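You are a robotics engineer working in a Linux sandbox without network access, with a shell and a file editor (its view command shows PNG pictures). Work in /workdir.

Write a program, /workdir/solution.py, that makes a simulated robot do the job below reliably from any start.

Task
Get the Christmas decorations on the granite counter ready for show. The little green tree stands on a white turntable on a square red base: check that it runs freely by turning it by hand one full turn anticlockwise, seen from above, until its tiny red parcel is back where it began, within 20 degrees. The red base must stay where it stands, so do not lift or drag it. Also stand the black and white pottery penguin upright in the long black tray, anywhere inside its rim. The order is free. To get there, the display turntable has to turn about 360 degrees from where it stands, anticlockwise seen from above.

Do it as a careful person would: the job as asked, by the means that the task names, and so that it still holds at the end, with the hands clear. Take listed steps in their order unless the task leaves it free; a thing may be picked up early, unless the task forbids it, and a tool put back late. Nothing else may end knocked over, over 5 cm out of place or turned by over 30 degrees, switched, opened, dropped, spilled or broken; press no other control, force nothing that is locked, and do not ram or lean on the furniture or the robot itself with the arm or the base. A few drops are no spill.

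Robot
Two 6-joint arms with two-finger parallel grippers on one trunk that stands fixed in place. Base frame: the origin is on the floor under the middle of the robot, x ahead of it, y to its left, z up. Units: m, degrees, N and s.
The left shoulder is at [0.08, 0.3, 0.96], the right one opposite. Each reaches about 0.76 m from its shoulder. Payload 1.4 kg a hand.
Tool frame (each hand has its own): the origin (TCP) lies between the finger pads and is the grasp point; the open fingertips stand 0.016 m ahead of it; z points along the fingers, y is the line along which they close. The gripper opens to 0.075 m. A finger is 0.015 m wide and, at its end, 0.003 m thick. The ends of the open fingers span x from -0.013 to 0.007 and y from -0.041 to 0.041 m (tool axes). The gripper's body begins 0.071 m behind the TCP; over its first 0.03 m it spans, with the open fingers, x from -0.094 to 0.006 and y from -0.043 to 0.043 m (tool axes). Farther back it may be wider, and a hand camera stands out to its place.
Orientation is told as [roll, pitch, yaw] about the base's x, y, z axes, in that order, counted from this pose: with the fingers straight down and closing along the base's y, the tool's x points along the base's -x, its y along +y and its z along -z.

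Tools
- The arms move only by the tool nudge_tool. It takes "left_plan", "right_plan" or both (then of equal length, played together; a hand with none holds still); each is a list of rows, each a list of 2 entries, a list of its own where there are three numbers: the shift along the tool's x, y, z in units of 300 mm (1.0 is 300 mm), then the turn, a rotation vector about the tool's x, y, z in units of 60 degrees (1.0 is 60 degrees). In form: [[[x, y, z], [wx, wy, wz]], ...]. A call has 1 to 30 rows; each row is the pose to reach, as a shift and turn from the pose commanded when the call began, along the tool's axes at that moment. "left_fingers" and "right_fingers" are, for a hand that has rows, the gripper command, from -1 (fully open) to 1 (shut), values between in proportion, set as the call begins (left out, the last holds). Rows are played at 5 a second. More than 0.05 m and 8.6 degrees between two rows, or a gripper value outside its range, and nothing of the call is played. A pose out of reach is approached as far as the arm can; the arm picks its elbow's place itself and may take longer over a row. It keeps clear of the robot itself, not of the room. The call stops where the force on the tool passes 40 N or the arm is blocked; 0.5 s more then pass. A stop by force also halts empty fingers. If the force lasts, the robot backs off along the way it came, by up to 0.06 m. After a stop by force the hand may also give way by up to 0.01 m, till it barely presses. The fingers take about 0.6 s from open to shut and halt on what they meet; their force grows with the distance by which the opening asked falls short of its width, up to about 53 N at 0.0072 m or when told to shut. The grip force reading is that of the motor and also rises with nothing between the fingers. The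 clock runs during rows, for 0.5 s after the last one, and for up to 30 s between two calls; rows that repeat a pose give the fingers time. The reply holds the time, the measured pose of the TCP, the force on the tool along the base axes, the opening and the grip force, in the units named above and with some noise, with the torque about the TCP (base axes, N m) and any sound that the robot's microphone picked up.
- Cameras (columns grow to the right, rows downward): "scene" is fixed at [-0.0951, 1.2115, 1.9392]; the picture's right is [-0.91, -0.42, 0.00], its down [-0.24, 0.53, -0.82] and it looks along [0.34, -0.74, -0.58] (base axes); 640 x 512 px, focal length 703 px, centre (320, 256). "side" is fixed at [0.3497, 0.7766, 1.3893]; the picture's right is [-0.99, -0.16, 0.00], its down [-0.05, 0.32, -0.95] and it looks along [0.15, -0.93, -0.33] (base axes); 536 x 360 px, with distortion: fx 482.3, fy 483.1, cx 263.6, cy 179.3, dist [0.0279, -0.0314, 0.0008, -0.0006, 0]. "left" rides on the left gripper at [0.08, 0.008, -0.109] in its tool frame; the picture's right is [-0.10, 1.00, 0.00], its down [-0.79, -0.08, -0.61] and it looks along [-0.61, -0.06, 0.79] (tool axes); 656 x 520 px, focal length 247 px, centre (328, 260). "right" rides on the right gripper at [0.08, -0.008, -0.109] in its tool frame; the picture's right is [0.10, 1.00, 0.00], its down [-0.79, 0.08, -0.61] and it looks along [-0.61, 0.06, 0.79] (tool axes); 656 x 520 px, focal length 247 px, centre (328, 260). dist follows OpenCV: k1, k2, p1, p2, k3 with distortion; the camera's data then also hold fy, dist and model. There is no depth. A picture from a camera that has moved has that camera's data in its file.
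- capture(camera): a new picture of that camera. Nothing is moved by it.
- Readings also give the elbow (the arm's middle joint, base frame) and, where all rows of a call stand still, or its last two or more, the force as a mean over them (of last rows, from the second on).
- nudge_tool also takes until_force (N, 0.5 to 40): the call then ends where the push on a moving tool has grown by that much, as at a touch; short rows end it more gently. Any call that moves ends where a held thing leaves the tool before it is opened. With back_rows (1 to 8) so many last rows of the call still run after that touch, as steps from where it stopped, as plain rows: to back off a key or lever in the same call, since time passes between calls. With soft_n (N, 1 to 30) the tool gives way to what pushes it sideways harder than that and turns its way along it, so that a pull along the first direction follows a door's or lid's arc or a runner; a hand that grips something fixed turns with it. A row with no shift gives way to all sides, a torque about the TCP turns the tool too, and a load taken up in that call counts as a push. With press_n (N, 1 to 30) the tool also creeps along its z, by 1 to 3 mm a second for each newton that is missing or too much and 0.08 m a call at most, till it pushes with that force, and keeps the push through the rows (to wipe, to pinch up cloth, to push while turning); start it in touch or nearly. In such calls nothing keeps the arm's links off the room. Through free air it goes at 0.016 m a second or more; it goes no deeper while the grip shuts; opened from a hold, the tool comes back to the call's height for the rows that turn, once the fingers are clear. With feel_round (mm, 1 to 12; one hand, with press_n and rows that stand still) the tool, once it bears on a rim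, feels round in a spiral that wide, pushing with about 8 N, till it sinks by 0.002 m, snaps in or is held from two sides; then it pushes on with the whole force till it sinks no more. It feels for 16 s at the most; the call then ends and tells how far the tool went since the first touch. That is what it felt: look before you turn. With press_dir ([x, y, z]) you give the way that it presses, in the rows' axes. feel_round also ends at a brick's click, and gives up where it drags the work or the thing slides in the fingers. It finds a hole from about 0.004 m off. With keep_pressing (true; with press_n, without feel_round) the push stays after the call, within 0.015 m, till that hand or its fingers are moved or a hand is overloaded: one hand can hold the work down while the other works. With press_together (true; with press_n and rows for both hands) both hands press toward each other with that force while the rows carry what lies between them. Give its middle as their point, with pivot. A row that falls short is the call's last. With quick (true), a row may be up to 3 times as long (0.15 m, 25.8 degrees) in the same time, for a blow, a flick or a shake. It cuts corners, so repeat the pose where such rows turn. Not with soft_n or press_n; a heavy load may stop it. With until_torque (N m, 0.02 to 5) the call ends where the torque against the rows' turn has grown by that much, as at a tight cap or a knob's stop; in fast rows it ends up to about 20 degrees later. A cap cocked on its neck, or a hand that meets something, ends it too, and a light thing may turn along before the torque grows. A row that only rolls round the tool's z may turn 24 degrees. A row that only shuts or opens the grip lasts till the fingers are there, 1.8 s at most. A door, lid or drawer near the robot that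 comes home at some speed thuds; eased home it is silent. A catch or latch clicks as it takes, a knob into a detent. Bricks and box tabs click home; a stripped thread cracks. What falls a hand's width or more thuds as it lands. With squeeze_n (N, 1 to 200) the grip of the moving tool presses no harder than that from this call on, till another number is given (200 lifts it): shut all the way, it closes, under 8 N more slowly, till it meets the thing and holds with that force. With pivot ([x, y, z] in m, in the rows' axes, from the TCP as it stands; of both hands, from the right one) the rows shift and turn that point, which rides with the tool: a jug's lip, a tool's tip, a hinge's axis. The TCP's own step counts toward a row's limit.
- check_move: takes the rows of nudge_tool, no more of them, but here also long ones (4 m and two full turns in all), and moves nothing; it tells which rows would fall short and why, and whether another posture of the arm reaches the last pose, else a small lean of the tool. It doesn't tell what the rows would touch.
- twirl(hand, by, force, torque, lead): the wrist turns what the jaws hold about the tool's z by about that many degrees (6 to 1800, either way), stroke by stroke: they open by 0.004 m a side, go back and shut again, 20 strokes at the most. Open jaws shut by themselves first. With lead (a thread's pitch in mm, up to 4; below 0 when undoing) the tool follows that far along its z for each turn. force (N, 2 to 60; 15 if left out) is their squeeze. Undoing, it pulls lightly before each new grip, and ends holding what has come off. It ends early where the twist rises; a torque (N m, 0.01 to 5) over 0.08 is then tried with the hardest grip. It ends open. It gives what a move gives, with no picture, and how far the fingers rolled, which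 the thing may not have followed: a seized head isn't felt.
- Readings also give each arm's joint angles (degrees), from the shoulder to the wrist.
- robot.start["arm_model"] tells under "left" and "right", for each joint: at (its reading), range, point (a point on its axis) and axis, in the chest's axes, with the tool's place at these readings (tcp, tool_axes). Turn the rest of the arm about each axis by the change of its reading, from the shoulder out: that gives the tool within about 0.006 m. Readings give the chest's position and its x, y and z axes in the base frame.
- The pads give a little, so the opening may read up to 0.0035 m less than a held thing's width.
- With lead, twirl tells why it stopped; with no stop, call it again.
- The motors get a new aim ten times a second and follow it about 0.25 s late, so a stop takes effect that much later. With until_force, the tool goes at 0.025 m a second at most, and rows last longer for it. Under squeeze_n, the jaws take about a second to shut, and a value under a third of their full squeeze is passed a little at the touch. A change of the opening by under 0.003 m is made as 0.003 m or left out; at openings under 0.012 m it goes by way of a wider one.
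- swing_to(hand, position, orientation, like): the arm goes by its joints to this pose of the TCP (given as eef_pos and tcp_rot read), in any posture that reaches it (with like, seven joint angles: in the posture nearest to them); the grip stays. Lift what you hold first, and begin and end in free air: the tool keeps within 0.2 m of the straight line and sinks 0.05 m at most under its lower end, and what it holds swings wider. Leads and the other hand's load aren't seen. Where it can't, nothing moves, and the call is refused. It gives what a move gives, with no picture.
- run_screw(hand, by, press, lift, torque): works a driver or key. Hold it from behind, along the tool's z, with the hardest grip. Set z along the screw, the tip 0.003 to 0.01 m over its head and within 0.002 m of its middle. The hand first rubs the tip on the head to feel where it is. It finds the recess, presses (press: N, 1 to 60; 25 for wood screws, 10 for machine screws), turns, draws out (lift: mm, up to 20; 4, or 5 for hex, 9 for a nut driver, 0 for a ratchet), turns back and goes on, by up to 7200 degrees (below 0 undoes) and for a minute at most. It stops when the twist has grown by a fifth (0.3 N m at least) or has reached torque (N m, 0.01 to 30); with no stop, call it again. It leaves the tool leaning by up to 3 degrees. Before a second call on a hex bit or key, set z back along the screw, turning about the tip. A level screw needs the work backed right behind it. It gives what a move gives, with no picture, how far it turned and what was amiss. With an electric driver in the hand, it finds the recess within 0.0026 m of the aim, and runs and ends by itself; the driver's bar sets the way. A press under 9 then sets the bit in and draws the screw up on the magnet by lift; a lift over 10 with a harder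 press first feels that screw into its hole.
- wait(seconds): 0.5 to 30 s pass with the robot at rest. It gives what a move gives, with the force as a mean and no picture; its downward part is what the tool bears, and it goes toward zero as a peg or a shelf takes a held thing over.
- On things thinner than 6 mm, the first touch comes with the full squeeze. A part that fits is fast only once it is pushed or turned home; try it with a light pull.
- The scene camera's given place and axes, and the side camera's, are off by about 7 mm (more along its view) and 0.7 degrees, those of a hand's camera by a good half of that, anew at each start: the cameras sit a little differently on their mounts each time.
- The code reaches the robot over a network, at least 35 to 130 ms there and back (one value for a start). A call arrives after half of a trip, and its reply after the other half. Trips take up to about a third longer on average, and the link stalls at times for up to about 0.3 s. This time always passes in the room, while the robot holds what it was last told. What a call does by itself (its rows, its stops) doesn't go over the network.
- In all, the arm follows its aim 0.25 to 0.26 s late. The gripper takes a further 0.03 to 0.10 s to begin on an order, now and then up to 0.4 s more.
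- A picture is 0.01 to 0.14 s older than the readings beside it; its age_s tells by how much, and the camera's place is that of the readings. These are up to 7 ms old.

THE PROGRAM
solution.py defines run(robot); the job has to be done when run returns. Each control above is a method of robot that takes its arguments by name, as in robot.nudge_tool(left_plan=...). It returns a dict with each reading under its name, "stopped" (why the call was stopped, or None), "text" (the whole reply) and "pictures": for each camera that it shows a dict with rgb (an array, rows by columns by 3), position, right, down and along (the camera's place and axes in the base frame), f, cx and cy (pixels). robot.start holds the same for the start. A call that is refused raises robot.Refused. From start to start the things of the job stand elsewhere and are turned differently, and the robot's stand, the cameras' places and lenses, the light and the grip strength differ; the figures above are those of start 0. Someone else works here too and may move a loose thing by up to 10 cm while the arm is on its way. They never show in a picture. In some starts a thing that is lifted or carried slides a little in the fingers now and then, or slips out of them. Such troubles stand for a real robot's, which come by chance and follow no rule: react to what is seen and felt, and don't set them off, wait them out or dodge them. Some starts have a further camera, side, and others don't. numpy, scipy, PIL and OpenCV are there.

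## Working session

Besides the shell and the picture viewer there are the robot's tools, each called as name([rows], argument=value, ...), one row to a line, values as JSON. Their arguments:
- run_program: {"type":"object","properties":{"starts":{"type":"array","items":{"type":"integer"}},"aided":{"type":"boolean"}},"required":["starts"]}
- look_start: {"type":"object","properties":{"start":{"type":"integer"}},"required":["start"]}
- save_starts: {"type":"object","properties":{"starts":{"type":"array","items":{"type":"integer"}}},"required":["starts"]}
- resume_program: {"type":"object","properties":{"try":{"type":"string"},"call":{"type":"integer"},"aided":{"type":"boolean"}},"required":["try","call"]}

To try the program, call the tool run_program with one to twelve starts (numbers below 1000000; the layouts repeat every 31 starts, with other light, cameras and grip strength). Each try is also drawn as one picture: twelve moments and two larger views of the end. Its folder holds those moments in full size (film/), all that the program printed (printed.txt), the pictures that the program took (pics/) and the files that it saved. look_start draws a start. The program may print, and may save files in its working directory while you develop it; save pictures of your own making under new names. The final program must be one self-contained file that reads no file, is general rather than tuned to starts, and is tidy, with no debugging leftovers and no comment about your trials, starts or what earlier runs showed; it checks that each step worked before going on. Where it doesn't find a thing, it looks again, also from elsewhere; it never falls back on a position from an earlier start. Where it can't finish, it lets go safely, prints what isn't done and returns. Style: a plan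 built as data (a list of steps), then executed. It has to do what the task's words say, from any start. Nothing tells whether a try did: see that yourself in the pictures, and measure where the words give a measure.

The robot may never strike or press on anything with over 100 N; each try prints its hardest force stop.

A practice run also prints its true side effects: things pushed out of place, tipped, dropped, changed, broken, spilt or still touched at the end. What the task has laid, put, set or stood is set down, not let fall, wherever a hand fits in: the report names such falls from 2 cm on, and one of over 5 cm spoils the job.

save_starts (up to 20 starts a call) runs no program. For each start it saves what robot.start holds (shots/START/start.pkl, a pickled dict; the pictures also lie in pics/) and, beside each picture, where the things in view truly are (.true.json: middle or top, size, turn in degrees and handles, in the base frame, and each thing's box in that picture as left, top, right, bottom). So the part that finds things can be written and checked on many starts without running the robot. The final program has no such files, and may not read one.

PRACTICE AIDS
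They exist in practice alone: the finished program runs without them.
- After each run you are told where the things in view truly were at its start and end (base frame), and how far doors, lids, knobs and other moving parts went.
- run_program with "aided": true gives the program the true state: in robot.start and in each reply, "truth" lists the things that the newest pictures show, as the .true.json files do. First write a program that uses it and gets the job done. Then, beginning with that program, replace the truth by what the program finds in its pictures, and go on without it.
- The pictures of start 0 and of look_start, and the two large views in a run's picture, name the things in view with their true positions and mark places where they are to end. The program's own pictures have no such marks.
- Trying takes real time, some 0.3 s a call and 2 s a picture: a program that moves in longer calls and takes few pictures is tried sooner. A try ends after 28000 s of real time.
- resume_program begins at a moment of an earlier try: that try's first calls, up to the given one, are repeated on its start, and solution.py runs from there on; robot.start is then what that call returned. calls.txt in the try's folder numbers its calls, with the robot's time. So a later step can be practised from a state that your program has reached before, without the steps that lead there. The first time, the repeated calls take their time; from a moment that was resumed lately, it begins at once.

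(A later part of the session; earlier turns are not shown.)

```bash
cd /workdir; cat src/c_vision.py
```

```text
# ---------------------------------------------------------------- seeing

Sighting = namedtuple("Sighting", "pose quality length")     # the share of the outline that fits, and its length


def ramp(values, low, high):
    return np.clip((values - low) / (high - low), 0, 1)


class View:
    """A picture, taken from a camera whose axes are the picture's right, down and along."""

    def __init__(self, picture, camera, in_front=()):
        self.camera = camera
        self.focal = picture["f"]
        self.centre = np.array([picture["cx"], picture["cy"]]) - 0.5
        self.rgb = np.asarray(picture["rgb"])[..., :3].astype(np.float32)
        self.size = np.array(self.rgb.shape[1::-1])
        self.hidden = cv2.dilate(self.silhouette(in_front), np.ones((7, 7), np.uint8)) > 0
        r, g, b = cv2.split(cv2.GaussianBlur(self.rgb, (0, 0), 0.7))
        log_r, log_g, log_b = np.log([r + 10, g + 10, b + 10])
        granite = self.project(COUNTER_TOP)
        granite = granite[self.shows(granite)]
        warmth, wood = (tint / max(np.percentile(self.pick(tint, granite) if len(granite) > 30 else tint, 60), 10)
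                        for tint in (r - b, (r + g) / 2 - b / 2))
        white = ramp(b / np.median(g[~self.hidden]), 1.3, 2.2) * ramp(log_b - log_r, -0.65, -0.45)
        red, green = ramp(log_r - 2 * log_g + log_b, 0.2, 0.55), ramp(log_g - log_r, 0, 0.2)
        black = ramp(warmth, 0.85, 0.5) * (1 - green)
        self.colours = {"red": red, "green": green, "black": black, "pied": np.maximum(black, white) * (1 - red),
                        "wood": ramp(cv2.GaussianBlur(wood, (0, 0), 1.5), 1.2, 1.7),
                        "gold": ramp(log_g - log_b, 0.35, 0.6) * ramp(log_r - log_g, -0.1, 0.05)}
        self.contrasts = {"red": [np.maximum(r - 2 * g + b, 0)], "green": [np.maximum(2 * g - r - b, 0)], "white": [b],
                          "grey": [b - r], "black": [40 * ramp(warmth, 0.95, 0.35)], "wood": [30 * wood],
                          "glossy": [np.maximum(70 * ramp(warmth, 1.3, 0), 50 * white), -25 * log_r]}

    def project(self, points):
        local = self.camera.to_local(points)
        return self.centre + self.focal * local[..., :2] / np.maximum(local[..., 2:], 1e-3)

    def rays(self, pixels):
        return normalised(np.column_stack([(pixels - self.centre) / self.focal, np.ones(len(pixels))]) @ self.camera.R.T)

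    def silhouette(self, solids):
        mask = np.zeros(self.size[::-1], np.uint8)
        for solid in solids:
            cv2.fillConvexPoly(mask, cv2.convexHull(np.round(self.project(solid)).astype(np.int32)), 1)
        return mask

    def pick(self, image, pixels):
        index = np.clip(np.round(pixels).astype(int), 0, self.size - 1)
        return image[index[..., 1], index[..., 0]]

    def shows(self, pixels, border=0):
        return ((pixels > border) & (pixels < self.size - 1 - border)).all(-1) & ~self.pick(self.hidden, pixels)

    def edges(self, colour, pixels, normals, reach):
        """Where the colour falls off most within reach along each normal, and how steeply."""
        steps = np.arange(-reach - 2.5, reach + 2.51, 0.5)
        line = pixels[:, None] + steps[:, None] * normals[:, None]
        values = [map_coordinates(image, [line[..., 1], line[..., 0]], order=1, mode="nearest") for image in self.contrasts[colour]]
        kernel = np.array([0.3, 0.7, 1, 1, 0, -1, -1, -0.7, -0.3]) / 3
        fall = np.lib.stride_tricks.sliding_window_view(values, len(kernel), axis=-1).dot(kernel).max(0)
        steps = steps[4:-4]
        best = np.argmax((fall * np.exp(-0.5 * (steps / (1.5 * reach)) ** 2))[:, 1:-1], axis=1) + 1
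        before, peak, after = (fall[np.arange(len(pixels)), best + k] for k in (-1, 0, 1))
        offset = steps[best] + 0.5 * np.clip(0.5 * (before - after) / np.minimum(before - 2 * peak + after, -1e-6), -1, 1)
        return pixels + normals * offset[:, None], peak


def calibrate(picture, tool, opening):
    """The hand camera's true pose in the tool frame, from where the open fingers appear in it."""
    axes = Rotation.from_matrix(np.array([picture[key] for key in ("right", "down", "along")]).T).as_matrix()
    view = View(picture, Pose(tool.to_local(picture["position"]), tool.R.T @ axes))
    counts = [14, 5, 3, 2, 7, 16]
    points = np.vstack([a + (b - a) * (np.arange(n)[:, None] + 0.5) / n
                        for a, b, n in zip(FINGER_EDGE, FINGER_EDGE[1:], counts)])
    points = both_sides(points + [0, opening / 2, 0])
    tangents = both_sides(np.repeat(np.diff(FINGER_EDGE, axis=0), counts, axis=0))
    outward = np.repeat([1, -1], sum(counts))[:, None]
    spread = np.repeat([0.006, 0.012], 3)

    def seen(model, change):
        return view.project(Pose(change[:3], turn(change[3:])).to_base(model))

    change = np.zeros(6)
    for reach in (22, 16, 10, 6, 4, 3, 2, 2):
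        pixels = seen(points, change)
        normals = normalised(seen(points + 0.01 * tangents, change) - pixels)[:, ::-1] * [1, -1] * outward
        targets, strength = view.edges("grey", pixels, normals, reach)
        clear = strength > 15
        change = least_squares(lambda x: np.r_[((seen(points, x) - targets) * normals).sum(1)[clear], x / spread],
                               change, loss="cauchy", f_scale=0.3 * reach, x_scale=1e-3).x
    if np.mean(clear & (np.linalg.norm(targets - pixels, axis=1) < 1)) < 0.5:
        return view.camera
    fingers = Pose(change[:3], turn(change[3:]))
    return Pose(fingers.to_local(view.camera.p), fingers.R.T @ view.camera.R)


def outline(view, thing, pose):
    """The thing's visible outline: for each part its colour, points on it and outward normals."""
    eye = pose.to_local(view.camera.p)
    parts = sorted(thing.parts, key=lambda part: round(part[0].mean(0)[:2] @ eye[:2], 6))
    labels = np.full(view.size[::-1], -1, np.int8)
    hulls = []
    for k, (points, _) in enumerate(parts):
        pixels = np.clip(view.project(pose.to_base(points)), -3000, 3000)
        order = cv2.convexHull(pixels.astype(np.float32), returnPoints=False)[:, 0]
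        cv2.fillConvexPoly(labels, np.round(pixels[order] * 16).astype(np.int32), k, shift=4)
        hulls.append((points[order], pixels[order]))
    for k, (points, corners) in enumerate(hulls):
        colour = parts[k][1]
        sides = np.roll(corners, -1, axis=0) - corners
        lengths = np.linalg.norm(sides, axis=1) + 1e-9
        starts = np.r_[0, np.cumsum(lengths)]
        marks = np.arange(1.5, starts[-1], 3.0)
        side = np.searchsorted(starts, marks, "right") - 1
        share = ((marks - starts[side]) / lengths[side])[:, None]
        samples = points[side] + share * (np.roll(points, -1, axis=0) - points)[side]
        pixels = view.project(pose.to_base(samples))
        normals = normalised(sides[side])[:, ::-1] * [1, -1]
        normals *= np.sign(((pixels - corners.mean(0)) * normals).sum(1))[:, None]
        beyond = view.pick(labels, pixels + 2 * normals)
        alike = [i for i, part in enumerate(parts) if part[1] == colour]
        keep = (view.shows(pixels, 4) & (view.pick(labels, pixels - 1.5 * normals) == k)
                & (beyond < k) & ~np.isin(beyond, alike))
        if colour and keep.any():
            yield colour, samples[keep], normals[keep]


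def fit(view, thing, guess, reaches, shift=0.02, lean=4.0, spin=10.0):
    """Lay the thing's outline on the picture's edges, about within shift, lean and spin of the guess."""
    spread = np.r_[np.broadcast_to(shift, 3), np.radians([lean, lean, spin])]
    change, quality = np.zeros(6), 0.0

    def posed(x):
        return Pose(guess.p + x[:3], guess.R @ turn(x[3:]))

    def misfit(x):
        return ((view.project(posed(x).to_base(points)) - targets) * normals).sum(1)

    for reach in reaches:
        found = [(samples, out, *view.edges(colour, view.project(posed(change).to_base(samples)), out, reach))
                 for colour, samples, out in outline(view, thing, posed(change))]
        if sum(len(part[0]) for part in found) < 20:
            return Sighting(guess, 0.0, 0.0)
        points, normals, targets, strength = (np.concatenate(column) for column in zip(*found))
        clear = strength > 6
        for _ in range(4):
            error = misfit(change)
            slope = np.stack([(misfit(change + 1e-6 * e) - error) / 1e-6 for e in np.eye(6)], axis=1)
            weight = clear / (1 + (error / (0.3 * reach)) ** 2) / max(1, 0.5 * reach) ** 2
            change = change - np.linalg.solve(slope.T @ (weight[:, None] * slope) + np.diag(spread ** -2.0),
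                                              slope.T @ (weight * error) + change / spread ** 2)
        quality = np.mean(clear & (np.abs(error) < 1.5))
    return Sighting(posed(change), quality, len(points) * np.linalg.norm(view.camera.to_local(posed(change).to_base(thing.anchor))))


def facing(rays, axis):
    """Frames with z along the axis and x as nearly along each ray as can be."""
    across = normalised(np.cross(axis, rays))
    return np.stack([np.cross(across, axis), across, np.broadcast_to(axis, across.shape)], axis=-1)


def likeness(view, thing, origins, frames):
    """From 0 to 1 for each pose: how well the colours at the thing's probes agree."""
    score = np.ones(len(origins))
    for k, (points, colour, wanted) in enumerate(thing.probes):
        pixels = view.project(origins[:, None] + points @ frames.transpose(0, 2, 1))
        shown = view.shows(pixels)
        agree = view.pick(view.colours[colour], pixels)
        agree = np.where(shown, agree if wanted else 1 - agree, 0.3 if k == 0 else 0.6)
        score *= agree.mean(1)
    return score


def likeness_at(view, thing, pose):
    ray = pose.to_base(thing.anchor) - view.camera.p
    frames = facing(ray[None], pose.R[:, 2]) if thing.round else pose.R[None]
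    return likeness(view, thing, pose.p[None], frames)[0]


def candidates(view, thing, near, within):
    """The few poses on the counter whose colours agree best."""
    usable = (view.colours[thing.probes[0][1]] > 0.5) & ~view.hidden
    rays = view.rays(np.argwhere(usable[::thing.stride, ::thing.stride])[:, ::-1] * thing.stride)
    ranges = 0.09 * 1.05 ** np.arange(44)
    anchors = view.camera.p + rays[:, None] * ranges[:, None]
    ray, step = np.nonzero((np.abs(anchors[..., 2] - thing.anchor[2] - COUNTER_HEIGHT) < 0.025 + 0.08 * ranges)
                           & (np.linalg.norm((anchors - near)[..., :2], axis=-1) < within + 0.03))
    if not len(ray):
        return []
    choices = [facing(rays[ray], UP)] if thing.round else \
        [np.broadcast_to(yaw(a), (len(ray), 3, 3)) for a in range(0, thing.repeat, 10)]
    origins = [anchors[ray, step] - frames @ thing.anchor for frames in choices]
    scores = np.concatenate([likeness(view, thing, *each) for each in zip(origins, choices)])
    origins, frames, best = np.concatenate(origins), np.concatenate(choices), []
    while len(best) < 3 and scores.max() > 0.12:
        k = np.argmax(scores)
        best.append(Pose(origins[k], frames[k]))
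        scores[np.linalg.norm(origins - origins[k], axis=1) < 0.03] = 0
    return best


def follow(view, thing, expected, quality=0.3, **leeway):
    """The thing's pose if it is very nearly where it is expected, or None."""
    sighting = max((fit(view, thing, expected, wide + (9, 6, 4, 3, 2, 2), **leeway) for wide in ((), (20, 14))),
                   key=lambda s: s.quality)
    return sighting.pose if sighting.quality > quality and likeness_at(view, thing, sighting.pose) > 0.12 else None


def find(view, thing, near=UP, within=np.inf):
    """The thing's pose, sought all over the picture or within a distance of a point, or None."""
    trials = [(spin, (10, 7, 5, 3, 2)) for spin in range(0, thing.repeat, 30)] if thing.round else \
        [(0, wide + (9, 6, 4, 3, 2)) for wide in ((), (16, 12))]
    sightings = [fit(view, thing, Pose(pose.p, pose.R @ yaw(spin)), reaches, spin=15)
                 for pose in candidates(view, thing, near, within) for spin, reaches in trials]
    sightings = [s for s in sightings if s.quality > 0.4 and likeness_at(view, thing, s.pose) > 0.15]
    if not sightings:
        return None
    return max(sightings, key=lambda s: s.length * s.quality ** 2 * likeness_at(view, thing, s.pose)).pose


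def parcel_angle(view, display):
    """The red parcel's bearing on the display, from both parcels against the disc and the tree, or None."""
    tree = view.silhouette([display.to_base(cone) for cone in TREE]) > 0
    backdrop = cv2.erode(view.silhouette([display.to_base(DISC)]) | tree, np.ones((3, 3), np.uint8)) & ~view.hidden
    eye = display.to_local(view.camera.p)
    angles = np.arange(0, 360, 1.5)
    score = np.zeros(len(angles))
    for colour, parcel in PARCELS.items():
        before = (backdrop * (2 * view.colours[colour] - 1)).astype(np.float32)
        behind = before * ~tree
        for k, angle in enumerate(angles):
            corners = parcel @ yaw(angle).T
            middle = corners.mean(0)
            evidence = before if (eye - middle)[:2] @ middle[:2] > 0 else behind
            mask = view.silhouette([display.to_base(corners)])
            score[k] += cv2.mean(evidence, mask)[0] * cv2.countNonZero(mask)
    if score.max() < 0.15 * (0.012 * view.focal / np.linalg.norm(eye)) ** 2:
        return None
    best = angles[np.argmax(score)]
    offsets = wrap(angles - best)
    return best + np.average(offsets, weights=np.maximum(score - 0.8 * score.max(), 0) * (abs(offsets) < 30))


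def standing_on(view, penguin, plane, height):
    """The penguin fitted anew as standing at a height in the plane's frame, which fixes its range."""
    eye, head = plane.to_local(view.camera.p), plane.to_local(penguin.to_base(HEAD))
    foot = eye + (head - eye) * (height + HEAD[2] - eye[2]) / (head[2] - eye[2]) - HEAD
    guess = Pose(plane.to_base(foot), plane.R @ yaw(bearing(plane.R.T @ penguin.R[:, 0])))
    return fit(view, PENGUIN, guess, (4, 3, 2, 2), shift=(0.02, 0.02, 0.001), lean=1).pose


def post_near(view, counter, point):
    """The upright on the counter within a hand's length of the point, or None; in doubt, it is taken to be the nearer."""
    sightings = []
    for ahead in np.linspace(-0.12, 0.12, 9):
        feet = counter.to_base(counter.to_local(point) * [1, 1, 0] + grid([ahead], np.arange(-0.15, 0.15, 0.005), [0]))
        guess = Pose(feet[np.argmax(likeness(view, POST, feet, np.broadcast_to(counter.R, (len(feet), 3, 3))))], counter.R)
        sightings.append(fit(view, POST, guess, (9, 6, 4, 3, 2, 2), shift=(0.02, 0.02, 0.001), lean=2, spin=1))
    best = max(sightings, key=lambda s: s.quality - 2 * s.pose.p[0])
    return best.pose if best.quality > 0.7 and likeness_at(view, POST, best.pose) > 0.15 else None
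```

```bash
cd /workdir; cat src/d_arm.py src/e_turn.py
```

```text
# ---------------------------------------------------------------- the arms

FULL_OPENING = 0.075
JOINTS = [0, 1, 3, 4, 5, 6]     # the readings that belong to the six joints
STRAIGHTEST_ELBOW = 30           # any straighter, and the hand's height is poorly controlled
FRICTION = np.array([0.2, 0.85, 0.75, 0.6, 0.45, 0.3])     # by how much each soft joint trails its aim
LOOKOUT_DIP = 41                # shows the counter's front edge, with the fingertips above anything on it
CLOSE = 0.025                   # how far a thing may seem to shift between two looks from close by


class Arm:
    """One arm with its gripper and camera. `aim` is the pose last commanded, `tool` the one read."""

    def __init__(self, cell, side):
        self.cell, self.side = cell, side
        model = cell.readings["arm_model"][side]
        chest = np.array(cell.readings["chest position"])
        self.rest_joints = np.array(model["at"])[JOINTS]
        self.limits = np.array(model["range"])[JOINTS].T
        self.pivots = np.array(model["point"])[JOINTS] + chest
        self.axes = normalised(np.array(model["axis"])[JOINTS])
        self.rest_tool = Pose(np.array(model["tcp"]) + chest, Rotation.from_matrix(np.array(model["tool_axes"]).T).as_matrix())
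        self.aim = self.tool
        self.mount = calibrate(cell.readings["pictures"][side], self.tool, self.opening)

    @property
    def tool(self):
        return Pose(np.array(self.cell.readings[self.side + "_eef_pos"]), tool_axes(self.cell.readings[self.side + "_tcp_rot"]))

    @property
    def opening(self):
        return self.cell.readings[self.side + "_width"]

    @property
    def joints(self):
        return np.array(self.cell.readings[self.side + "_joint angles"])[JOINTS]

    def azimuth_to(self, point):
        return bearing(point - self.pivots[0])

    def chain(self, joints):
        """The tool's pose at these joint angles, and a point on each joint's axis and its direction."""
        link, pivots, axes = Pose(np.zeros(3), np.eye(3)), [], []
        for pivot, axis, R in zip(self.pivots, self.axes, turn(self.axes * np.radians(joints - self.rest_joints)[:, None])):
            pivots.append(link.to_base(pivot))
            axes.append(link.R @ axis)
            link = Pose(link.to_base(pivot - R @ pivot), link.R @ R)
        return link.carrying(self.rest_tool), np.array(pivots), np.array(axes)

    def solve(self, pose):
        """Joint angles that reach the pose, or None."""
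        joints = np.array([0.0, 40, 80, 0, 90, 0])
        for _ in range(40):
            tool, pivots, axes = self.chain(joints)
            error = np.r_[pose.p - tool.p, 0.2 * turn_between(tool.R, pose.R)]
            if np.linalg.norm(error) < 4e-4:
                return joints
            slope = np.hstack([np.cross(axes, tool.p - pivots), 0.2 * axes]).T
            step = np.degrees(np.linalg.solve(slope.T @ slope + 1e-4 * np.eye(6), slope.T @ error))
            joints = np.clip(joints + step * min(1, 20 / np.abs(step).max()), *self.limits)
        return None

    def postures(self, poses):
        postures = [self.solve(pose) for pose in poses]
        if any(joints is None for joints in postures):
            raise Trouble(f"the {self.side} arm can't reach where it has to go")
        return postures

    def reaches(self, *poses):
        return all(joints is not None and joints[2] > STRAIGHTEST_ELBOW for joints in map(self.solve, poses))

    def within_reach(self, pose, limit=0.03):
        """The pose, drawn toward the shoulder by a little if it has to be."""
        for back in np.linspace(0, limit, 16):
            nearer = pose.shifted(-back * heading(self.azimuth_to(pose.p)))
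            if self.reaches(nearer):
                return nearer
        return pose

    def move(self, *waypoints, opening=None, pace=0.03, **options):
        """Go through the waypoints in straight lines, by at most `pace` a row and gently enough not to set the links swinging."""
        path = [self.aim]
        for goal in waypoints:
            start = path[-1]
            path += [start.toward(goal, share) for share in np.linspace(0, 1, int(start.distance(goal) / 0.01) + 2)[1:]]
        turns = np.abs(np.diff([self.joints, *self.postures(path[1:])], axis=0)).max(1)
        way = np.cumsum([0] + [max(a.distance(b), PER_DEGREE * angle, 1e-6) for a, b, angle in zip(path, path[1:], turns)])
        if opening is not None:
            options[self.side + "_fingers"] = float(max(1 - 2 * opening / FULL_OPENING, -1))
        calls = int(np.ceil(way[-1] / pace / 25))
        speeds = np.r_[np.convolve(np.ones(int(np.ceil(way[-1] / pace / calls))), np.ones(5)), 0]
        for call in range(calls):
            marks = np.interp((call + np.cumsum(speeds) / speeds.sum()) * way[-1] / calls, way, np.arange(len(path)))
            self.play([path[int(mark)].toward(path[int(np.ceil(mark))], mark % 1) for mark in marks], options)

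    def play(self, poses, options):
        rows = [[(self.aim.to_local(pose.p) / 0.3).tolist(),
                 (np.degrees(self.aim.R.T @ turn_between(self.aim.R, pose.R)) / 60).tolist()] for pose in poses]
        try:
            self.cell.readings = self.cell.robot.nudge_tool(**{self.side + "_plan": rows}, **options)
        except self.cell.robot.Refused as refusal:
            raise Trouble(f"a move was refused: {refusal}")
        stopped = self.cell.readings["stopped"]
        self.aim = self.tool if stopped else poses[-1]
        if stopped or np.linalg.norm(self.tool.p - self.aim.p) > 0.09:
            raise Trouble(f"the {self.side} arm fell short ({stopped or 'held back'})")

    def steer(self, *waypoints, sag=0, **options):
        """Like move, but each joint's aim leads it by as much as friction and a load will hold it back."""
        postures, aims = [self.joints, *self.postures(map(self.within_reach, waypoints))], []
        for here, there in zip(postures, postures[1:]):
            lead = FRICTION * np.clip(2 * (there - here), -1, 1) - sag
            aims += [self.chain(joints + lead)[0] for joints in (here, there)]
        self.move(*aims, **options)

    def set_fingers(self, opening, **options):
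        self.move(self.aim, opening=opening, **options)

    def look(self):
        tool, finger = self.tool, FINGER + [0, self.opening / 2, 0]
        picture = self.cell.robot.capture(camera=self.side)["pictures"][self.side]
        return View(picture, tool.carrying(self.mount),
                    [tool.to_base(solid) for solid in (finger, finger * [1, -1, 1], GRIPPER_BODY)])

    def look_at(self, thing, expected, within):
        """A new view and the thing's pose in it, which has to be near the one expected."""
        view = self.look()
        pose = follow(view, thing, expected) if within <= CLOSE else None
        pose = pose or find(view, thing, expected.p, within)
        if pose is None or np.linalg.norm(pose.to_base(thing.anchor[2] * UP) - expected.to_base(thing.anchor[2] * UP)) > within:
            raise Trouble(f"the {thing.name} is no longer where it stood")
        return view, pose


class Cell:
    """The robot, its newest readings, and the places from which its hands look over the counter."""

    def __init__(self, robot):
        self.robot, self.readings = robot, robot.start
        self.left, self.right = Arm(self, "left"), Arm(self, "right")
        self.raised = set()

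    def parking(self, arm):
        return Pose(np.array([0.31, 0.27 if arm is self.left else -0.21, 1.0]), pointing(0, 80))

    def lookouts(self, arm):
        places = {"left": [(0.38, 0.24, 1.15, -5), (0.40, 0.12, 1.17, -20), (0.40, 0.30, 1.12, 10)],
                  "right": [(0.38, -0.17, 1.15, 12), (0.40, -0.05, 1.17, 25), (0.41, -0.18, 1.12, 0)]}
        return [Pose(np.array(place[:3]), pointing(place[3], LOOKOUT_DIP)) for place in places[arm.side]]

    def bring(self, arm, pose, opening=0):
        """Take one hand to a pose high before the counter, with the other out of its way."""
        for other in self.raised - {arm}:
            self.park(other)
        if arm not in self.raised:
            arm.move(self.parking(arm), opening=0)
            self.raised.add(arm)
        arm.move(pose, opening=opening)

    def park(self, arm):
        arm.move(self.lookouts(arm)[0], self.parking(arm))
        self.raised.discard(arm)

    def park_all(self):
        for arm in list(self.raised):
            self.park(arm)

    def seek(self, things, arms, first=()):
        """Look from one place after another till one picture shows all the things."""
        for arm in arms:
            for lookout in [*first, *self.lookouts(arm)]:
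                self.bring(arm, lookout)
                view = arm.look()
                poses = [find(view, thing) for thing in things]
                if None not in poses:
                    return view, poses
        raise Trouble("can't find the " + " and the ".join(thing.name for thing in things))


# ---------------------------------------------------------------- turning the turntable

class Turntable:
    """Pinches the tree's top tier lightly and swings the hand round it, as often as a full turn takes."""

    TIER_RADIUS, TIER_HEIGHT = CONES[-1][:2]
    SQUEEZE = 10
    TOLERANCE = 5

    def __init__(self, cell):
        self.cell = cell
        self.arm = self.dip = self.span = self.end = None
        self.display = self.stand = self.first_angle = None
        self.turned = 0.0

    def pose(self, azimuth, back=0.0):
        """The tool's pose with the tier between the pads, or that far back from it."""
        R = self.display.R @ pointing(azimuth - bearing(self.display.R[:, 0]), self.dip)
        return Pose(self.display.to_base(self.TIER_HEIGHT * UP) - back * R[:, 2], R)

    def before_tree(self, back):
        return self.arm.within_reach(self.pose(self.end, back))

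    def swing(self, tool, angle, display_at_end):
        """Go round the tree, which the arm's readings put in a slightly different place from each side."""
        around = self.display.inverse().carrying(tool)
        self.arm.steer(*[self.display.toward(display_at_end, share).carrying(Pose(np.zeros(3), yaw(share * angle))).carrying(around)
                         for share in np.linspace(0, 1, int(abs(angle) / 5) + 2)[1:]])

    def adopt(self, display):
        """Keep the frame of the square base turned the same way from one sighting to the next."""
        before = 0 if self.display is None else bearing(self.display.R[:, 0])
        self.display = Pose(display.p, display.R @ yaw(90 * round((before - bearing(display.R[:, 0])) / 90)))

    def look(self, within=CLOSE):
        view, display = self.arm.look_at(DISPLAY, self.display, within)
        self.adopt(display)
        return view

    def find_display(self):
        _, (display,) = self.cell.seek([DISPLAY], [self.cell.left, self.cell.right])
        self.adopt(display)
        arms = [self.cell.left, self.cell.right][::1 if display.p[1] > 0 else -1]
        for self.dip, self.span in ((35, 76), (30, 76), (30, 63), (26, 63), (22, 63), (15, 47)):
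            for self.arm in arms:
                middle = self.arm.azimuth_to(display.p)
                self.end = middle + self.span / 2
                if self.arm.reaches(*[self.pose(azimuth).shifted(0.026 * heading(middle))
                                      for azimuth in (self.end - self.span, self.end)]):
                    return
        raise Trouble("the turntable is out of reach")

    def reach_tree(self):
        self.cell.bring(self.arm, self.before_tree(0.13), FULL_OPENING)
        self.look(within=0.06)
        self.arm.move(self.before_tree(0.055))
        self.look()
        self.arm.move(self.pose(self.end), pace=0.012)
        self.measure(0)
        self.stand = self.display

    def measure(self, expected):
        """Update how far the disc has turned; `expected` is the change since the last measure."""
        self.turned += expected
        angle = parcel_angle(self.look(), self.display)
        if angle is None:
            self.arm.move(self.before_tree(0.055))
            angle = parcel_angle(self.look(), self.display)
            self.arm.move(self.pose(self.end), pace=0.012)
        if angle is None:
            raise Trouble("can't make out the parcels")
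        if self.first_angle is None:
            self.first_angle = angle
        self.turned += wrap(angle - self.first_angle - self.turned)

    def pinch(self):
        """Shut the fingers on the tier from both sides alike, so that the light base isn't pushed."""
        arm = self.arm
        self.look()
        aside = arm.tool.to_local(self.display.to_base(self.TIER_HEIGHT * UP))[1]
        if abs(aside) > 0.002:
            arm.move(arm.aim.shifted(aside * arm.aim.R[:, 1]))
        arm.set_fingers(0, squeeze_n=self.SQUEEZE)
        if abs(arm.opening - 2 * self.TIER_RADIUS) > 0.012:
            raise Trouble("the fingers have missed the tree's top tier")
        self.look()

    def stroke(self, angle):
        """Swing back with open fingers, pinch, and swing forward by the angle."""
        self.swing(self.pose(self.end), -angle, self.display)
        self.pinch()
        self.swing(self.arm.tool, angle, self.stand)
        self.arm.set_fingers(FULL_OPENING)
        self.measure(angle)

    def turn_round(self):
        for _ in range(12):
            remaining = 360 - self.turned
            if abs(remaining) < self.TOLERANCE:
                return
            self.stroke(max(remaining / np.ceil(abs(remaining) / self.span), -8))
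        raise Trouble(f"the turntable has turned by {self.turned:.0f} degrees")

    def check_base(self):
        shift = np.linalg.norm((self.display.p - self.stand.p)[:2])
        print(f"The turntable has turned by {self.turned:.0f} degrees; its base is {1000 * shift:.0f} mm from where it stood.")

    def withdraw(self):
        if self.arm in self.cell.raised:
            self.arm.set_fingers(FULL_OPENING)
            self.arm.steer(self.arm.tool.shifted(0.045 * UP - 0.08 * heading(bearing(self.arm.tool.R[:, 2]))), pace=0.015)
        self.cell.park_all()
```

```bash
cd /workdir; cat src/f_penguin.py src/g_plan.py; cat dev.py
```

```text
# ---------------------------------------------------------------- moving the penguin

# short: by how much the pads stop short of the head's middle; sides: how far from it each open finger is
Grasp = namedtuple("Grasp", "arm azimuth dip short sides")


def gap(thing, pose, middles, radii):
    """The least gap between some balls and the thing's blocks."""
    points, (low, high) = pose.to_local(middles)[..., None, :], np.transpose(thing.blocks, (1, 0, 2))
    outside = np.maximum(low - points, points - high)
    return ((np.linalg.norm(np.maximum(outside, 0), axis=-1) + np.minimum(outside.max(-1), 0)).min(-1) - radii).min()


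class Penguin:
    """Takes the penguin by its head, carries it low over the rim and sets it down in the tray."""

    WIDE = FULL_OPENING / 2             # clears the beak whichever way it points
    SIDES = [(WIDE, WIDE), (WIDE, 0.029), (0.029, WIDE), (WIDE, 0.024), (0.024, WIDE), (0.026, 0.026)]
    DIPS = [22, 19, 16, 13, 10, 7, 4, 1]
    SHORTS = [0.07, 0.042, 0.032, 0.026, 0.022, 0.019, 0.016, 0.013, 0.01, 0.007, 0.004, 0]
    SHORTEST_HOLD = 0.022               # a grasp that stops any shorter can't hold, but may be worth a closer look
    SQUEEZE = 30
    SHUT = 2 * HEAD_RADIUS - 0.004      # fingers that shut no farther can't flick a slipping head away
    HOVER = 0.037                       # how far above their hold the open fingers pass over the head
    CARRY_HEIGHT = TRAY_RIM + 0.012
    SAG = np.array([0, 1.25, 0.75, 2.65, 0, 0])     # by how much each joint gives under the penguin's weight

    def __init__(self, cell):
        self.cell = cell
        self.arm = self.grasp = None
        self.penguin = self.tray = None
        self.neighbours = {}
        self.spot, self.failed = np.zeros(3), []    # the penguin's place by the tray, and the grasps that failed there
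        self.origin = self.goal = self.in_hand = self.level_hand = None
        self.close_by = False

    # ---- choosing the grasp

    def fingers_round(self, grasp):
        """The tool's pose with the head between the open fingers; a level hand takes it a little higher."""
        R = self.penguin.squared().R @ pointing(grasp.azimuth, grasp.dip)
        head = PAD + [np.interp(grasp.dip, [7, 16], [0.007, 0]), np.subtract(*grasp.sides) / 2, grasp.short]
        return Pose(self.penguin.to_base(HEAD) - R @ head, R)

    def way_in(self, grasp):
        """The stages before the hold, as shifts from it: the hand comes in high, wide of its tight side, and then down."""
        wide = grasp.sides[1] - grasp.sides[0]
        stages = np.array([[-0.11, wide, 0.06], [-0.05, wide, self.HOVER], [0, wide, self.HOVER], [0, 0, self.HOVER]])
        return stages @ (self.penguin.squared().R @ yaw(grasp.azimuth)).T

    def place(self, grasp):
        """Where the way back from the grasp crosses the tray's middle line, but well clear of its ends."""
        start, way = self.tray.to_local(self.penguin.p), heading(grasp.azimuth) @ self.tray.R
        return self.tray.to_base([np.clip(start[0] - start[1] * way[0] / way[1], -0.11, 0.11), 0, TRAY_FLOOR])

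    def gaps(self, grasp):
        """By each obstacle: the room that the hand has on its way in and out, and the room that the penguin has."""
        obstacles = [(TRAY, self.tray)] + [(thing, self.tray.squared().carrying(pose)) for thing, pose in self.neighbours.values()]
        finger = FINGER_BALLS + [0, sum(grasp.sides) / 2, 0, 0]
        balls = np.vstack([finger, finger * [1, -1, 1, 1], BODY_BALLS])
        across = self.place(grasp) - self.penguin.p
        stages = [*self.way_in(grasp), np.zeros(3)]
        way_in = np.linspace(stages[:-1], stages[1:], 5).reshape(-1, 3)
        way_out = np.array([share * across + self.CARRY_HEIGHT * UP for share in np.linspace(0.2, 1, 5)] + [across])
        hand = self.fingers_round(grasp).to_base(balls[:, :3]) + np.vstack([way_in, way_out])[:, None]
        load = self.penguin.p + 0.04 * UP + way_out
        return [(gap(*obstacle, hand, balls[:, 3]), gap(*obstacle, load, 0.032)) for obstacle in obstacles]

    def in_reach(self, grasp):
        pose = self.fingers_round(grasp)
        return grasp.arm.reaches(pose.shifted(max(0.005 - grasp.short, 0) * heading(grasp.arm.azimuth_to(pose.p))))

    def grasps_from(self, arm, azimuth, sides):
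        """The deepest grasp within reach at each dip, down to a dip that takes in the whole head."""
        grasps = []
        for dip in self.DIPS:
            grasps += list(takewhile(self.in_reach, (Grasp(arm, azimuth, dip, short, sides) for short in self.SHORTS)))[-1:]
            if grasps and grasps[-1].short == 0:
                break
        return grasps

    def drawback(self, grasp):
        """Grows as a grasp gets tight for room, narrow, stretched, slanted, close to the beak or like one that failed."""
        pose = self.fingers_round(grasp)
        room = sum(2000 * max(0.01 - hand, 0) + 100 * max(0.03 - hand, 0) + 700 * max(-load, 0) for hand, load in self.gaps(grasp))
        narrow = 30000 * np.sum(np.subtract(self.WIDE, grasp.sides) ** 2)
        short = np.interp(grasp.short, [0, 0.013, 0.019, self.SHORTEST_HOLD, self.SHORTS[0]], [0, 9, 30, 60, 780])
        stretch = short - 0.2 * grasp.dip + 20 * np.linalg.norm(pose.p - grasp.arm.pivots[0])
        slant = 0.05 * abs(grasp.azimuth) + 0.05 * abs(grasp.azimuth - grasp.arm.azimuth_to(pose.p))
        _, aside, ahead = (self.penguin.R @ (BEAK_TIP - HEAD)) @ pose.R
        beak = 200 * max(abs(aside) - HEAD_RADIUS, 0) + 400 * max(abs(aside) + 0.003 - grasp.sides[int(aside > 0)], 0)
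        alike = [max(15 - abs(grasp.azimuth - other.azimuth) - 2 * abs(grasp.dip - other.dip), 0)
                 for other in self.failed if other.arm is grasp.arm]
        return room + narrow + stretch + slant + beak * (ahead + grasp.short < PAD_CORNER[2]) + sum(alike) + 6 * len(alike) ** 3

    def choose_grasp(self, arms, azimuths=range(-42, 43, 6), openings=SIDES):
        ways = [way for arm in arms for azimuth in azimuths for way in self.grasps_from(arm, azimuth, openings[0])]
        if not ways:
            raise Trouble("the penguin is out of reach")
        self.grasp = min((way._replace(sides=sides) for way in ways for sides in openings), key=self.drawback)
        self.arm = self.grasp.arm

    def take_in(self, view, penguin, tray):
        """Note where everything stands; a neighbour that this picture doesn't show keeps its place by the tray."""
        counter = tray.squared()
        self.tray, self.penguin = tray, standing_on(view, penguin, counter, 0)
        if np.linalg.norm(counter.to_local(self.penguin.p) - self.spot) > 0.04:
            self.spot, self.failed = counter.to_local(self.penguin.p), []
        for thing, pose in ((DISPLAY, find(view, DISPLAY)), (POST, post_near(view, counter, self.penguin.p))):
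            if pose is not None:
                self.neighbours[thing.name] = thing, counter.inverse().carrying(pose)

    # ---- steps

    def survey(self):
        """Look over the counter, then again from closer with the hand that will take the penguin."""
        arms = [self.cell.right, self.cell.left]
        view, poses = self.cell.seek([PENGUIN, TRAY], arms)
        self.take_in(view, *poses)
        self.choose_grasp(arms)
        middle = (self.tray.p + self.place(self.grasp)) / 2
        azimuth = 0.6 * self.arm.azimuth_to(middle)
        lookout = self.arm.within_reach(Pose(middle - 0.16 * heading(azimuth) + 0.22 * UP, pointing(azimuth, LOOKOUT_DIP)), 0.1)
        view, poses = self.cell.seek([PENGUIN, TRAY], [self.arm], first=[lookout])
        self.take_in(view, *poses)
        self.choose_grasp([self.arm])

    def approach(self):
        """Come up over the head in stages, keeping grasp and goal in step with where the readings put the penguin."""
        arm, first_seen, tray = self.arm, self.penguin, self.tray
        self.close_by, self.origin = True, None
        stages = [(20, 0.055 if self.failed else 0.038, [-12, -6, 0, 6, 12]), (0, CLOSE, [0]), (0, 0.018, [0])]
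        for stage, (least_dip, within, swerves) in enumerate(stages):
            grasp = self.grasp._replace(dip=max(self.grasp.dip, least_dip))
            arm.steer(self.fingers_round(grasp).shifted(self.way_in(grasp)[stage]), opening=sum(grasp.sides), pace=0.015)
            _, self.penguin = arm.look_at(PENGUIN, self.penguin, within)
            self.tray = self.penguin.squared().carrying(first_seen.squared().inverse().carrying(tray))
            self.choose_grasp([arm], np.add(grasp.azimuth, swerves), [grasp.sides])
        if self.grasp.short > self.SHORTEST_HOLD:
            raise Trouble(f"the penguin is out of the {arm.side} arm's reach")
        self.goal = tray.to_base(self.tray.to_local(self.place(self.grasp))) + (self.penguin.p - first_seen.p) * [0.7, 0.7, 1]

    def reach_head(self):
        """Lower the fingers round the head. Small steps stick and jump, so a miss is mended by coming down anew."""
        arm, aim = self.arm, self.fingers_round(self.grasp)
        wanted = aim.to_local(self.penguin.to_base(HEAD))
        for tolerance in (0.005, 0.006, 0.007, 0.008):
            arm.steer(aim.shifted(self.way_in(self.grasp)[-1]), aim, pace=0.008)
            if np.linalg.norm(arm.within_reach(aim).p - arm.tool.p) > 0.016:
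                raise Trouble("something holds the hand back")
            _, self.penguin = arm.look_at(PENGUIN, self.penguin, 0.015)
            head = arm.tool.to_local(self.penguin.to_base(HEAD))
            off_pads = np.linalg.norm(np.maximum(head - PAD_CORNER, 0)[::2])
            if np.all(np.abs(head - wanted) < tolerance) and off_pads < 0.0095:
                self.origin = self.penguin.p
                return
            aim = aim.shifted(arm.tool.R @ (head - wanted))
        raise Trouble("can't get the fingers round the penguin's head")

    def grip(self):
        arm = self.arm
        self.in_hand, self.level_hand = arm.tool.inverse().carrying(self.penguin), arm.tool.R
        arm.set_fingers(self.SHUT, squeeze_n=self.SQUEEZE)
        self.look_at_load()

    def lift(self):
        self.bring_foot(self.origin + self.CARRY_HEIGHT * UP, aside=0.04, below=0.006, pace=0.01)

    def carry(self):
        """Cross the rim in one even move."""
        self.bring_foot(np.r_[self.goal[:2], self.origin[2] + self.CARRY_HEIGHT], aside=0.014, below=0.02, pace=0.022)

    def set_down(self):
        """Lower the penguin till the hand sinks no more, and let the tray take its whole weight."""
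        self.arm.steer(self.hand_for(self.goal), sag=self.SAG, pace=0.006)
        self.lower()
        self.look_at_load()
        if self.penguin.p[2] - self.goal[2] > 0.011:
            raise Trouble("the penguin doesn't come to rest where it should")

    def let_go(self):
        arm = self.arm
        if self.in_hand is not None:
            arm.set_fingers(max(sum(self.grasp.sides), arm.opening + 0.012))
            self.in_hand = None
        above = arm.tool.shifted(self.HOVER * UP)
        arm.steer(above, above.shifted(0.02 * UP - 0.06 * heading(self.grasp.azimuth)), pace=0.012)
        self.close_by = False

    def check_tray(self):
        view, (penguin, tray) = self.cell.seek([PENGUIN, TRAY], [self.arm])
        place = tray.to_local(standing_on(view, penguin, tray, TRAY_FLOOR).p)
        if np.any(np.abs(place[:2]) > TRAY_INSIDE - 0.02):
            raise Trouble("the penguin is not inside the rim")
        print(f"The penguin stands in the tray, {1000 * abs(place[1]):.0f} mm from its middle line.")

    def withdraw(self):
        """Put a penguin that is still held back where it stood, or else straight down, and take the hands away."""
        if self.close_by and self.origin is None:
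            self.failed.append(self.grasp)
        if self.holding():
            self.goal = self.origin
            if not attempt([self.carry]):
                self.goal = np.r_[self.penguin.p[:2], self.origin[2]]
        if self.holding():
            attempt([self.set_down])
        if self.close_by:
            self.let_go()
        self.cell.park_all()

    # ---- the penguin in the hand

    def holding(self):
        return self.in_hand is not None and self.arm.opening > self.SHUT + 0.002

    def look_at_load(self):
        """Find how the penguin hangs in the fingers; if the picture doesn't tell, it hangs as before."""
        if not self.holding():
            raise Trouble("the penguin is not in the fingers")
        tool = self.arm.tool
        expected = tool.carrying(self.in_hand)
        self.penguin = follow(self.arm.look(), PENGUIN, expected, shift=(0.003, 0.003, 0.006), lean=2) or expected
        self.in_hand = tool.inverse().carrying(self.penguin)

    def hand_for(self, foot):
        """The tool's pose that puts the penguin's foot there, with the hand turned as when it took hold."""
        return self.arm.within_reach(Pose(foot - self.level_hand @ self.in_hand.p, self.level_hand))

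    def bring_foot(self, foot, aside, below, pace):
        """Move the penguin till its foot is seen there, or no farther aside or below than given."""
        miss = np.zeros(3)
        for _ in range(3):
            goal = self.hand_for(foot)
            self.arm.steer(goal.shifted(-miss), sag=self.SAG, pace=pace)
            miss += self.arm.tool.p - goal.p
            self.look_at_load()
            error = self.penguin.p - foot
            if np.all(np.abs(error[:2]) < aside) and -below < error[2] < 0.025:
                return
        raise Trouble("can't bring the penguin to where it has to go")

    def lower(self):
        arm, stalls = self.arm, 0
        for _ in range(20):
            height = arm.tool.p[2]
            arm.move(arm.aim.shifted(-0.005 * UP))
            stalls = stalls + 1 if height - arm.tool.p[2] < 0.0015 else 0
            if stalls == 2:
                break
        arm.move(arm.within_reach(arm.tool))


# ---------------------------------------------------------------- the plan

Job = namedtuple("Job", "goal steps back_off tries")


def make_plan(cell):
    turntable, penguin = Turntable(cell), Penguin(cell)
    return [
        Job("turn the turntable one full turn anticlockwise",
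            steps=[turntable.find_display, turntable.reach_tree, turntable.turn_round, turntable.check_base],
            back_off=turntable.withdraw, tries=6),
        Job("stand the penguin in the tray",
            steps=[penguin.survey, penguin.approach, penguin.reach_head, penguin.grip, penguin.lift,
                   penguin.carry, penguin.set_down, penguin.let_go, penguin.check_tray],
            back_off=penguin.withdraw, tries=8),
    ]


def attempt(steps):
    for step in steps:
        try:
            step()
        except Trouble as trouble:
            print(f"{step.__name__.replace('_', ' ').capitalize()}: {trouble}.")
            return False
    return True


def run(robot):
    undone = make_plan(Cell(robot))
    hands_clear = True
    for job in list(undone):
        for _ in range(job.tries):
            if hands_clear and job in undone:
                if attempt(job.steps):
                    undone.remove(job)
                hands_clear = attempt([job.back_off]) or attempt([job.back_off])
    for job in undone:
        print(f"Not done: {job.goal}.")


# ---- development logging (not part of the final program)
import pickle, builtins, traceback
np.set_printoptions(precision=4,suppress=True,linewidth=200)
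_f=open('out.txt','w'); _LOG=[]; _TRUTH={}
def dbg(*a): builtins.print(*a,file=_f,flush=True)
def print(*a): dbg('>>>',*a); builtins.print(*a)
def _step():
    return '/'.join(f.name for f in traceback.extract_stack() if f.name in dir(Turntable)+dir(Penguin)+dir(Cell) and not f.name.startswith('_'))
class _Proxy:
    def __init__(s,r): s._r=r; s.start=r.start; s.Refused=r.Refused; s.n=0
    def __getattr__(s,k):
        def call(**kw):
            r=getattr(s._r,k)(**kw); s.n+=1; s.last=r
            for t in r.get('truth') or []: _TRUTH[t['name']]=t
            return r
        return call
_play=Arm.play
def _logplay(self,poses,options):
    try: _play(self,poses,options)
    finally:
        r=self.cell.readings; h=self.side; T=self.tool; A=poses[-1]
        dbg(f"#{self.cell.robot.n} t={r['t']} {_step()} {h[0]} at {T.p} dip {np.degrees(np.arcsin(-T.R[2,2])):.0f} az {bearing(T.R[:,2]):.0f} lag {((T.p-A.p)*1000).round(1)} {np.degrees(turn_between(A.R,T.R)).round(1)} F {r[h+'_wrist_force']} w {r[h+'_width']} g {r[h+'_grasp_force']} el {r[h+'_joint angles'][3]}",r['stopped'] or '',*[l for l in r['text'].split('\n') if 'sound' in l or 'heard' in l])
Arm.play=_logplay
_look=Arm.look
def _loglook(self):
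    v=_look(self); v.arm=self
    _LOG.append((_step(),self.side,dict(self.cell.readings,**self.cell.robot.last),self.cell.robot.n)); return v
Arm.look=_loglook
def _logged(fn,name):
    def g(view,thing,*a,**k):
        p=fn(view,thing,*a,**k); T=_TRUTH.get({'tree display':'turning tree display','penguin':'pottery penguin','tray':'long black tray'}.get(thing.name),{})
        s=f"    {name} {thing.name}: "
        if p is None: s+='NONE'
        else:
            s+=f"{p.p} tilt {np.degrees(np.arccos(p.R[2,2])):.0f} q {fit(view,thing,p,(2,)).quality:.2f} l {likeness_at(view,thing,p):.2f}"
            if thing is PENGUIN: s+=f" yaw {wrap(bearing(p.R[:,0])+90):.0f} head in tool {((view.arm.tool.to_local(p.to_base(HEAD)))*1000).round(1)}"
            if thing is DISPLAY: s+=f" tier in tool {((view.arm.tool.to_local(p.to_base([0,0,.1276])))*1000).round(1)}"
        dbg(s,'| true',T.get('centre'),T.get('yaw'),T.get('tilt')); return p
    return g
find=_logged(find,'find'); follow=_logged(follow,'follow')
_measure=Turntable.measure
def _logmeasure(self,*a):
    _measure(self,*a); dbg(f"    TURNED {self.turned:.1f} true",_TRUTH.get('display turntable',{}).get('now'),'base',_TRUTH.get('turning tree display',{}).get('centre'),_TRUTH.get('turning tree display',{}).get('tilt'))
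Turntable.measure=_logmeasure
_move=Arm.move
_run=run
def run(robot):
    pickle.dump(robot.start,open('start.pkl','wb'))
    try: _run(_Proxy(robot))
    finally: pickle.dump(_LOG,open('log.pkl','wb'))
_choose=Penguin.choose_grasp
def _logchoose(self,*a):
    _choose(self,*a); g=self.grasp; P=self.neighbours.get(POST.name)
    dbg(f"    GRASP {self.arm.side} az {g.azimuth:.0f} dip {g.dip} short {g.short} gaps {(1000*np.array(self.gaps(g))).round().T.ravel()} sides {g.sides} penguin {self.penguin.p} yaw {bearing(self.penguin.R[:,0])+90:.0f} place {self.place(g)} post",P and (self.tray.squared().carrying(P[1]).p-self.penguin.p).round(3))
Penguin.choose_grasp=_logchoose
```

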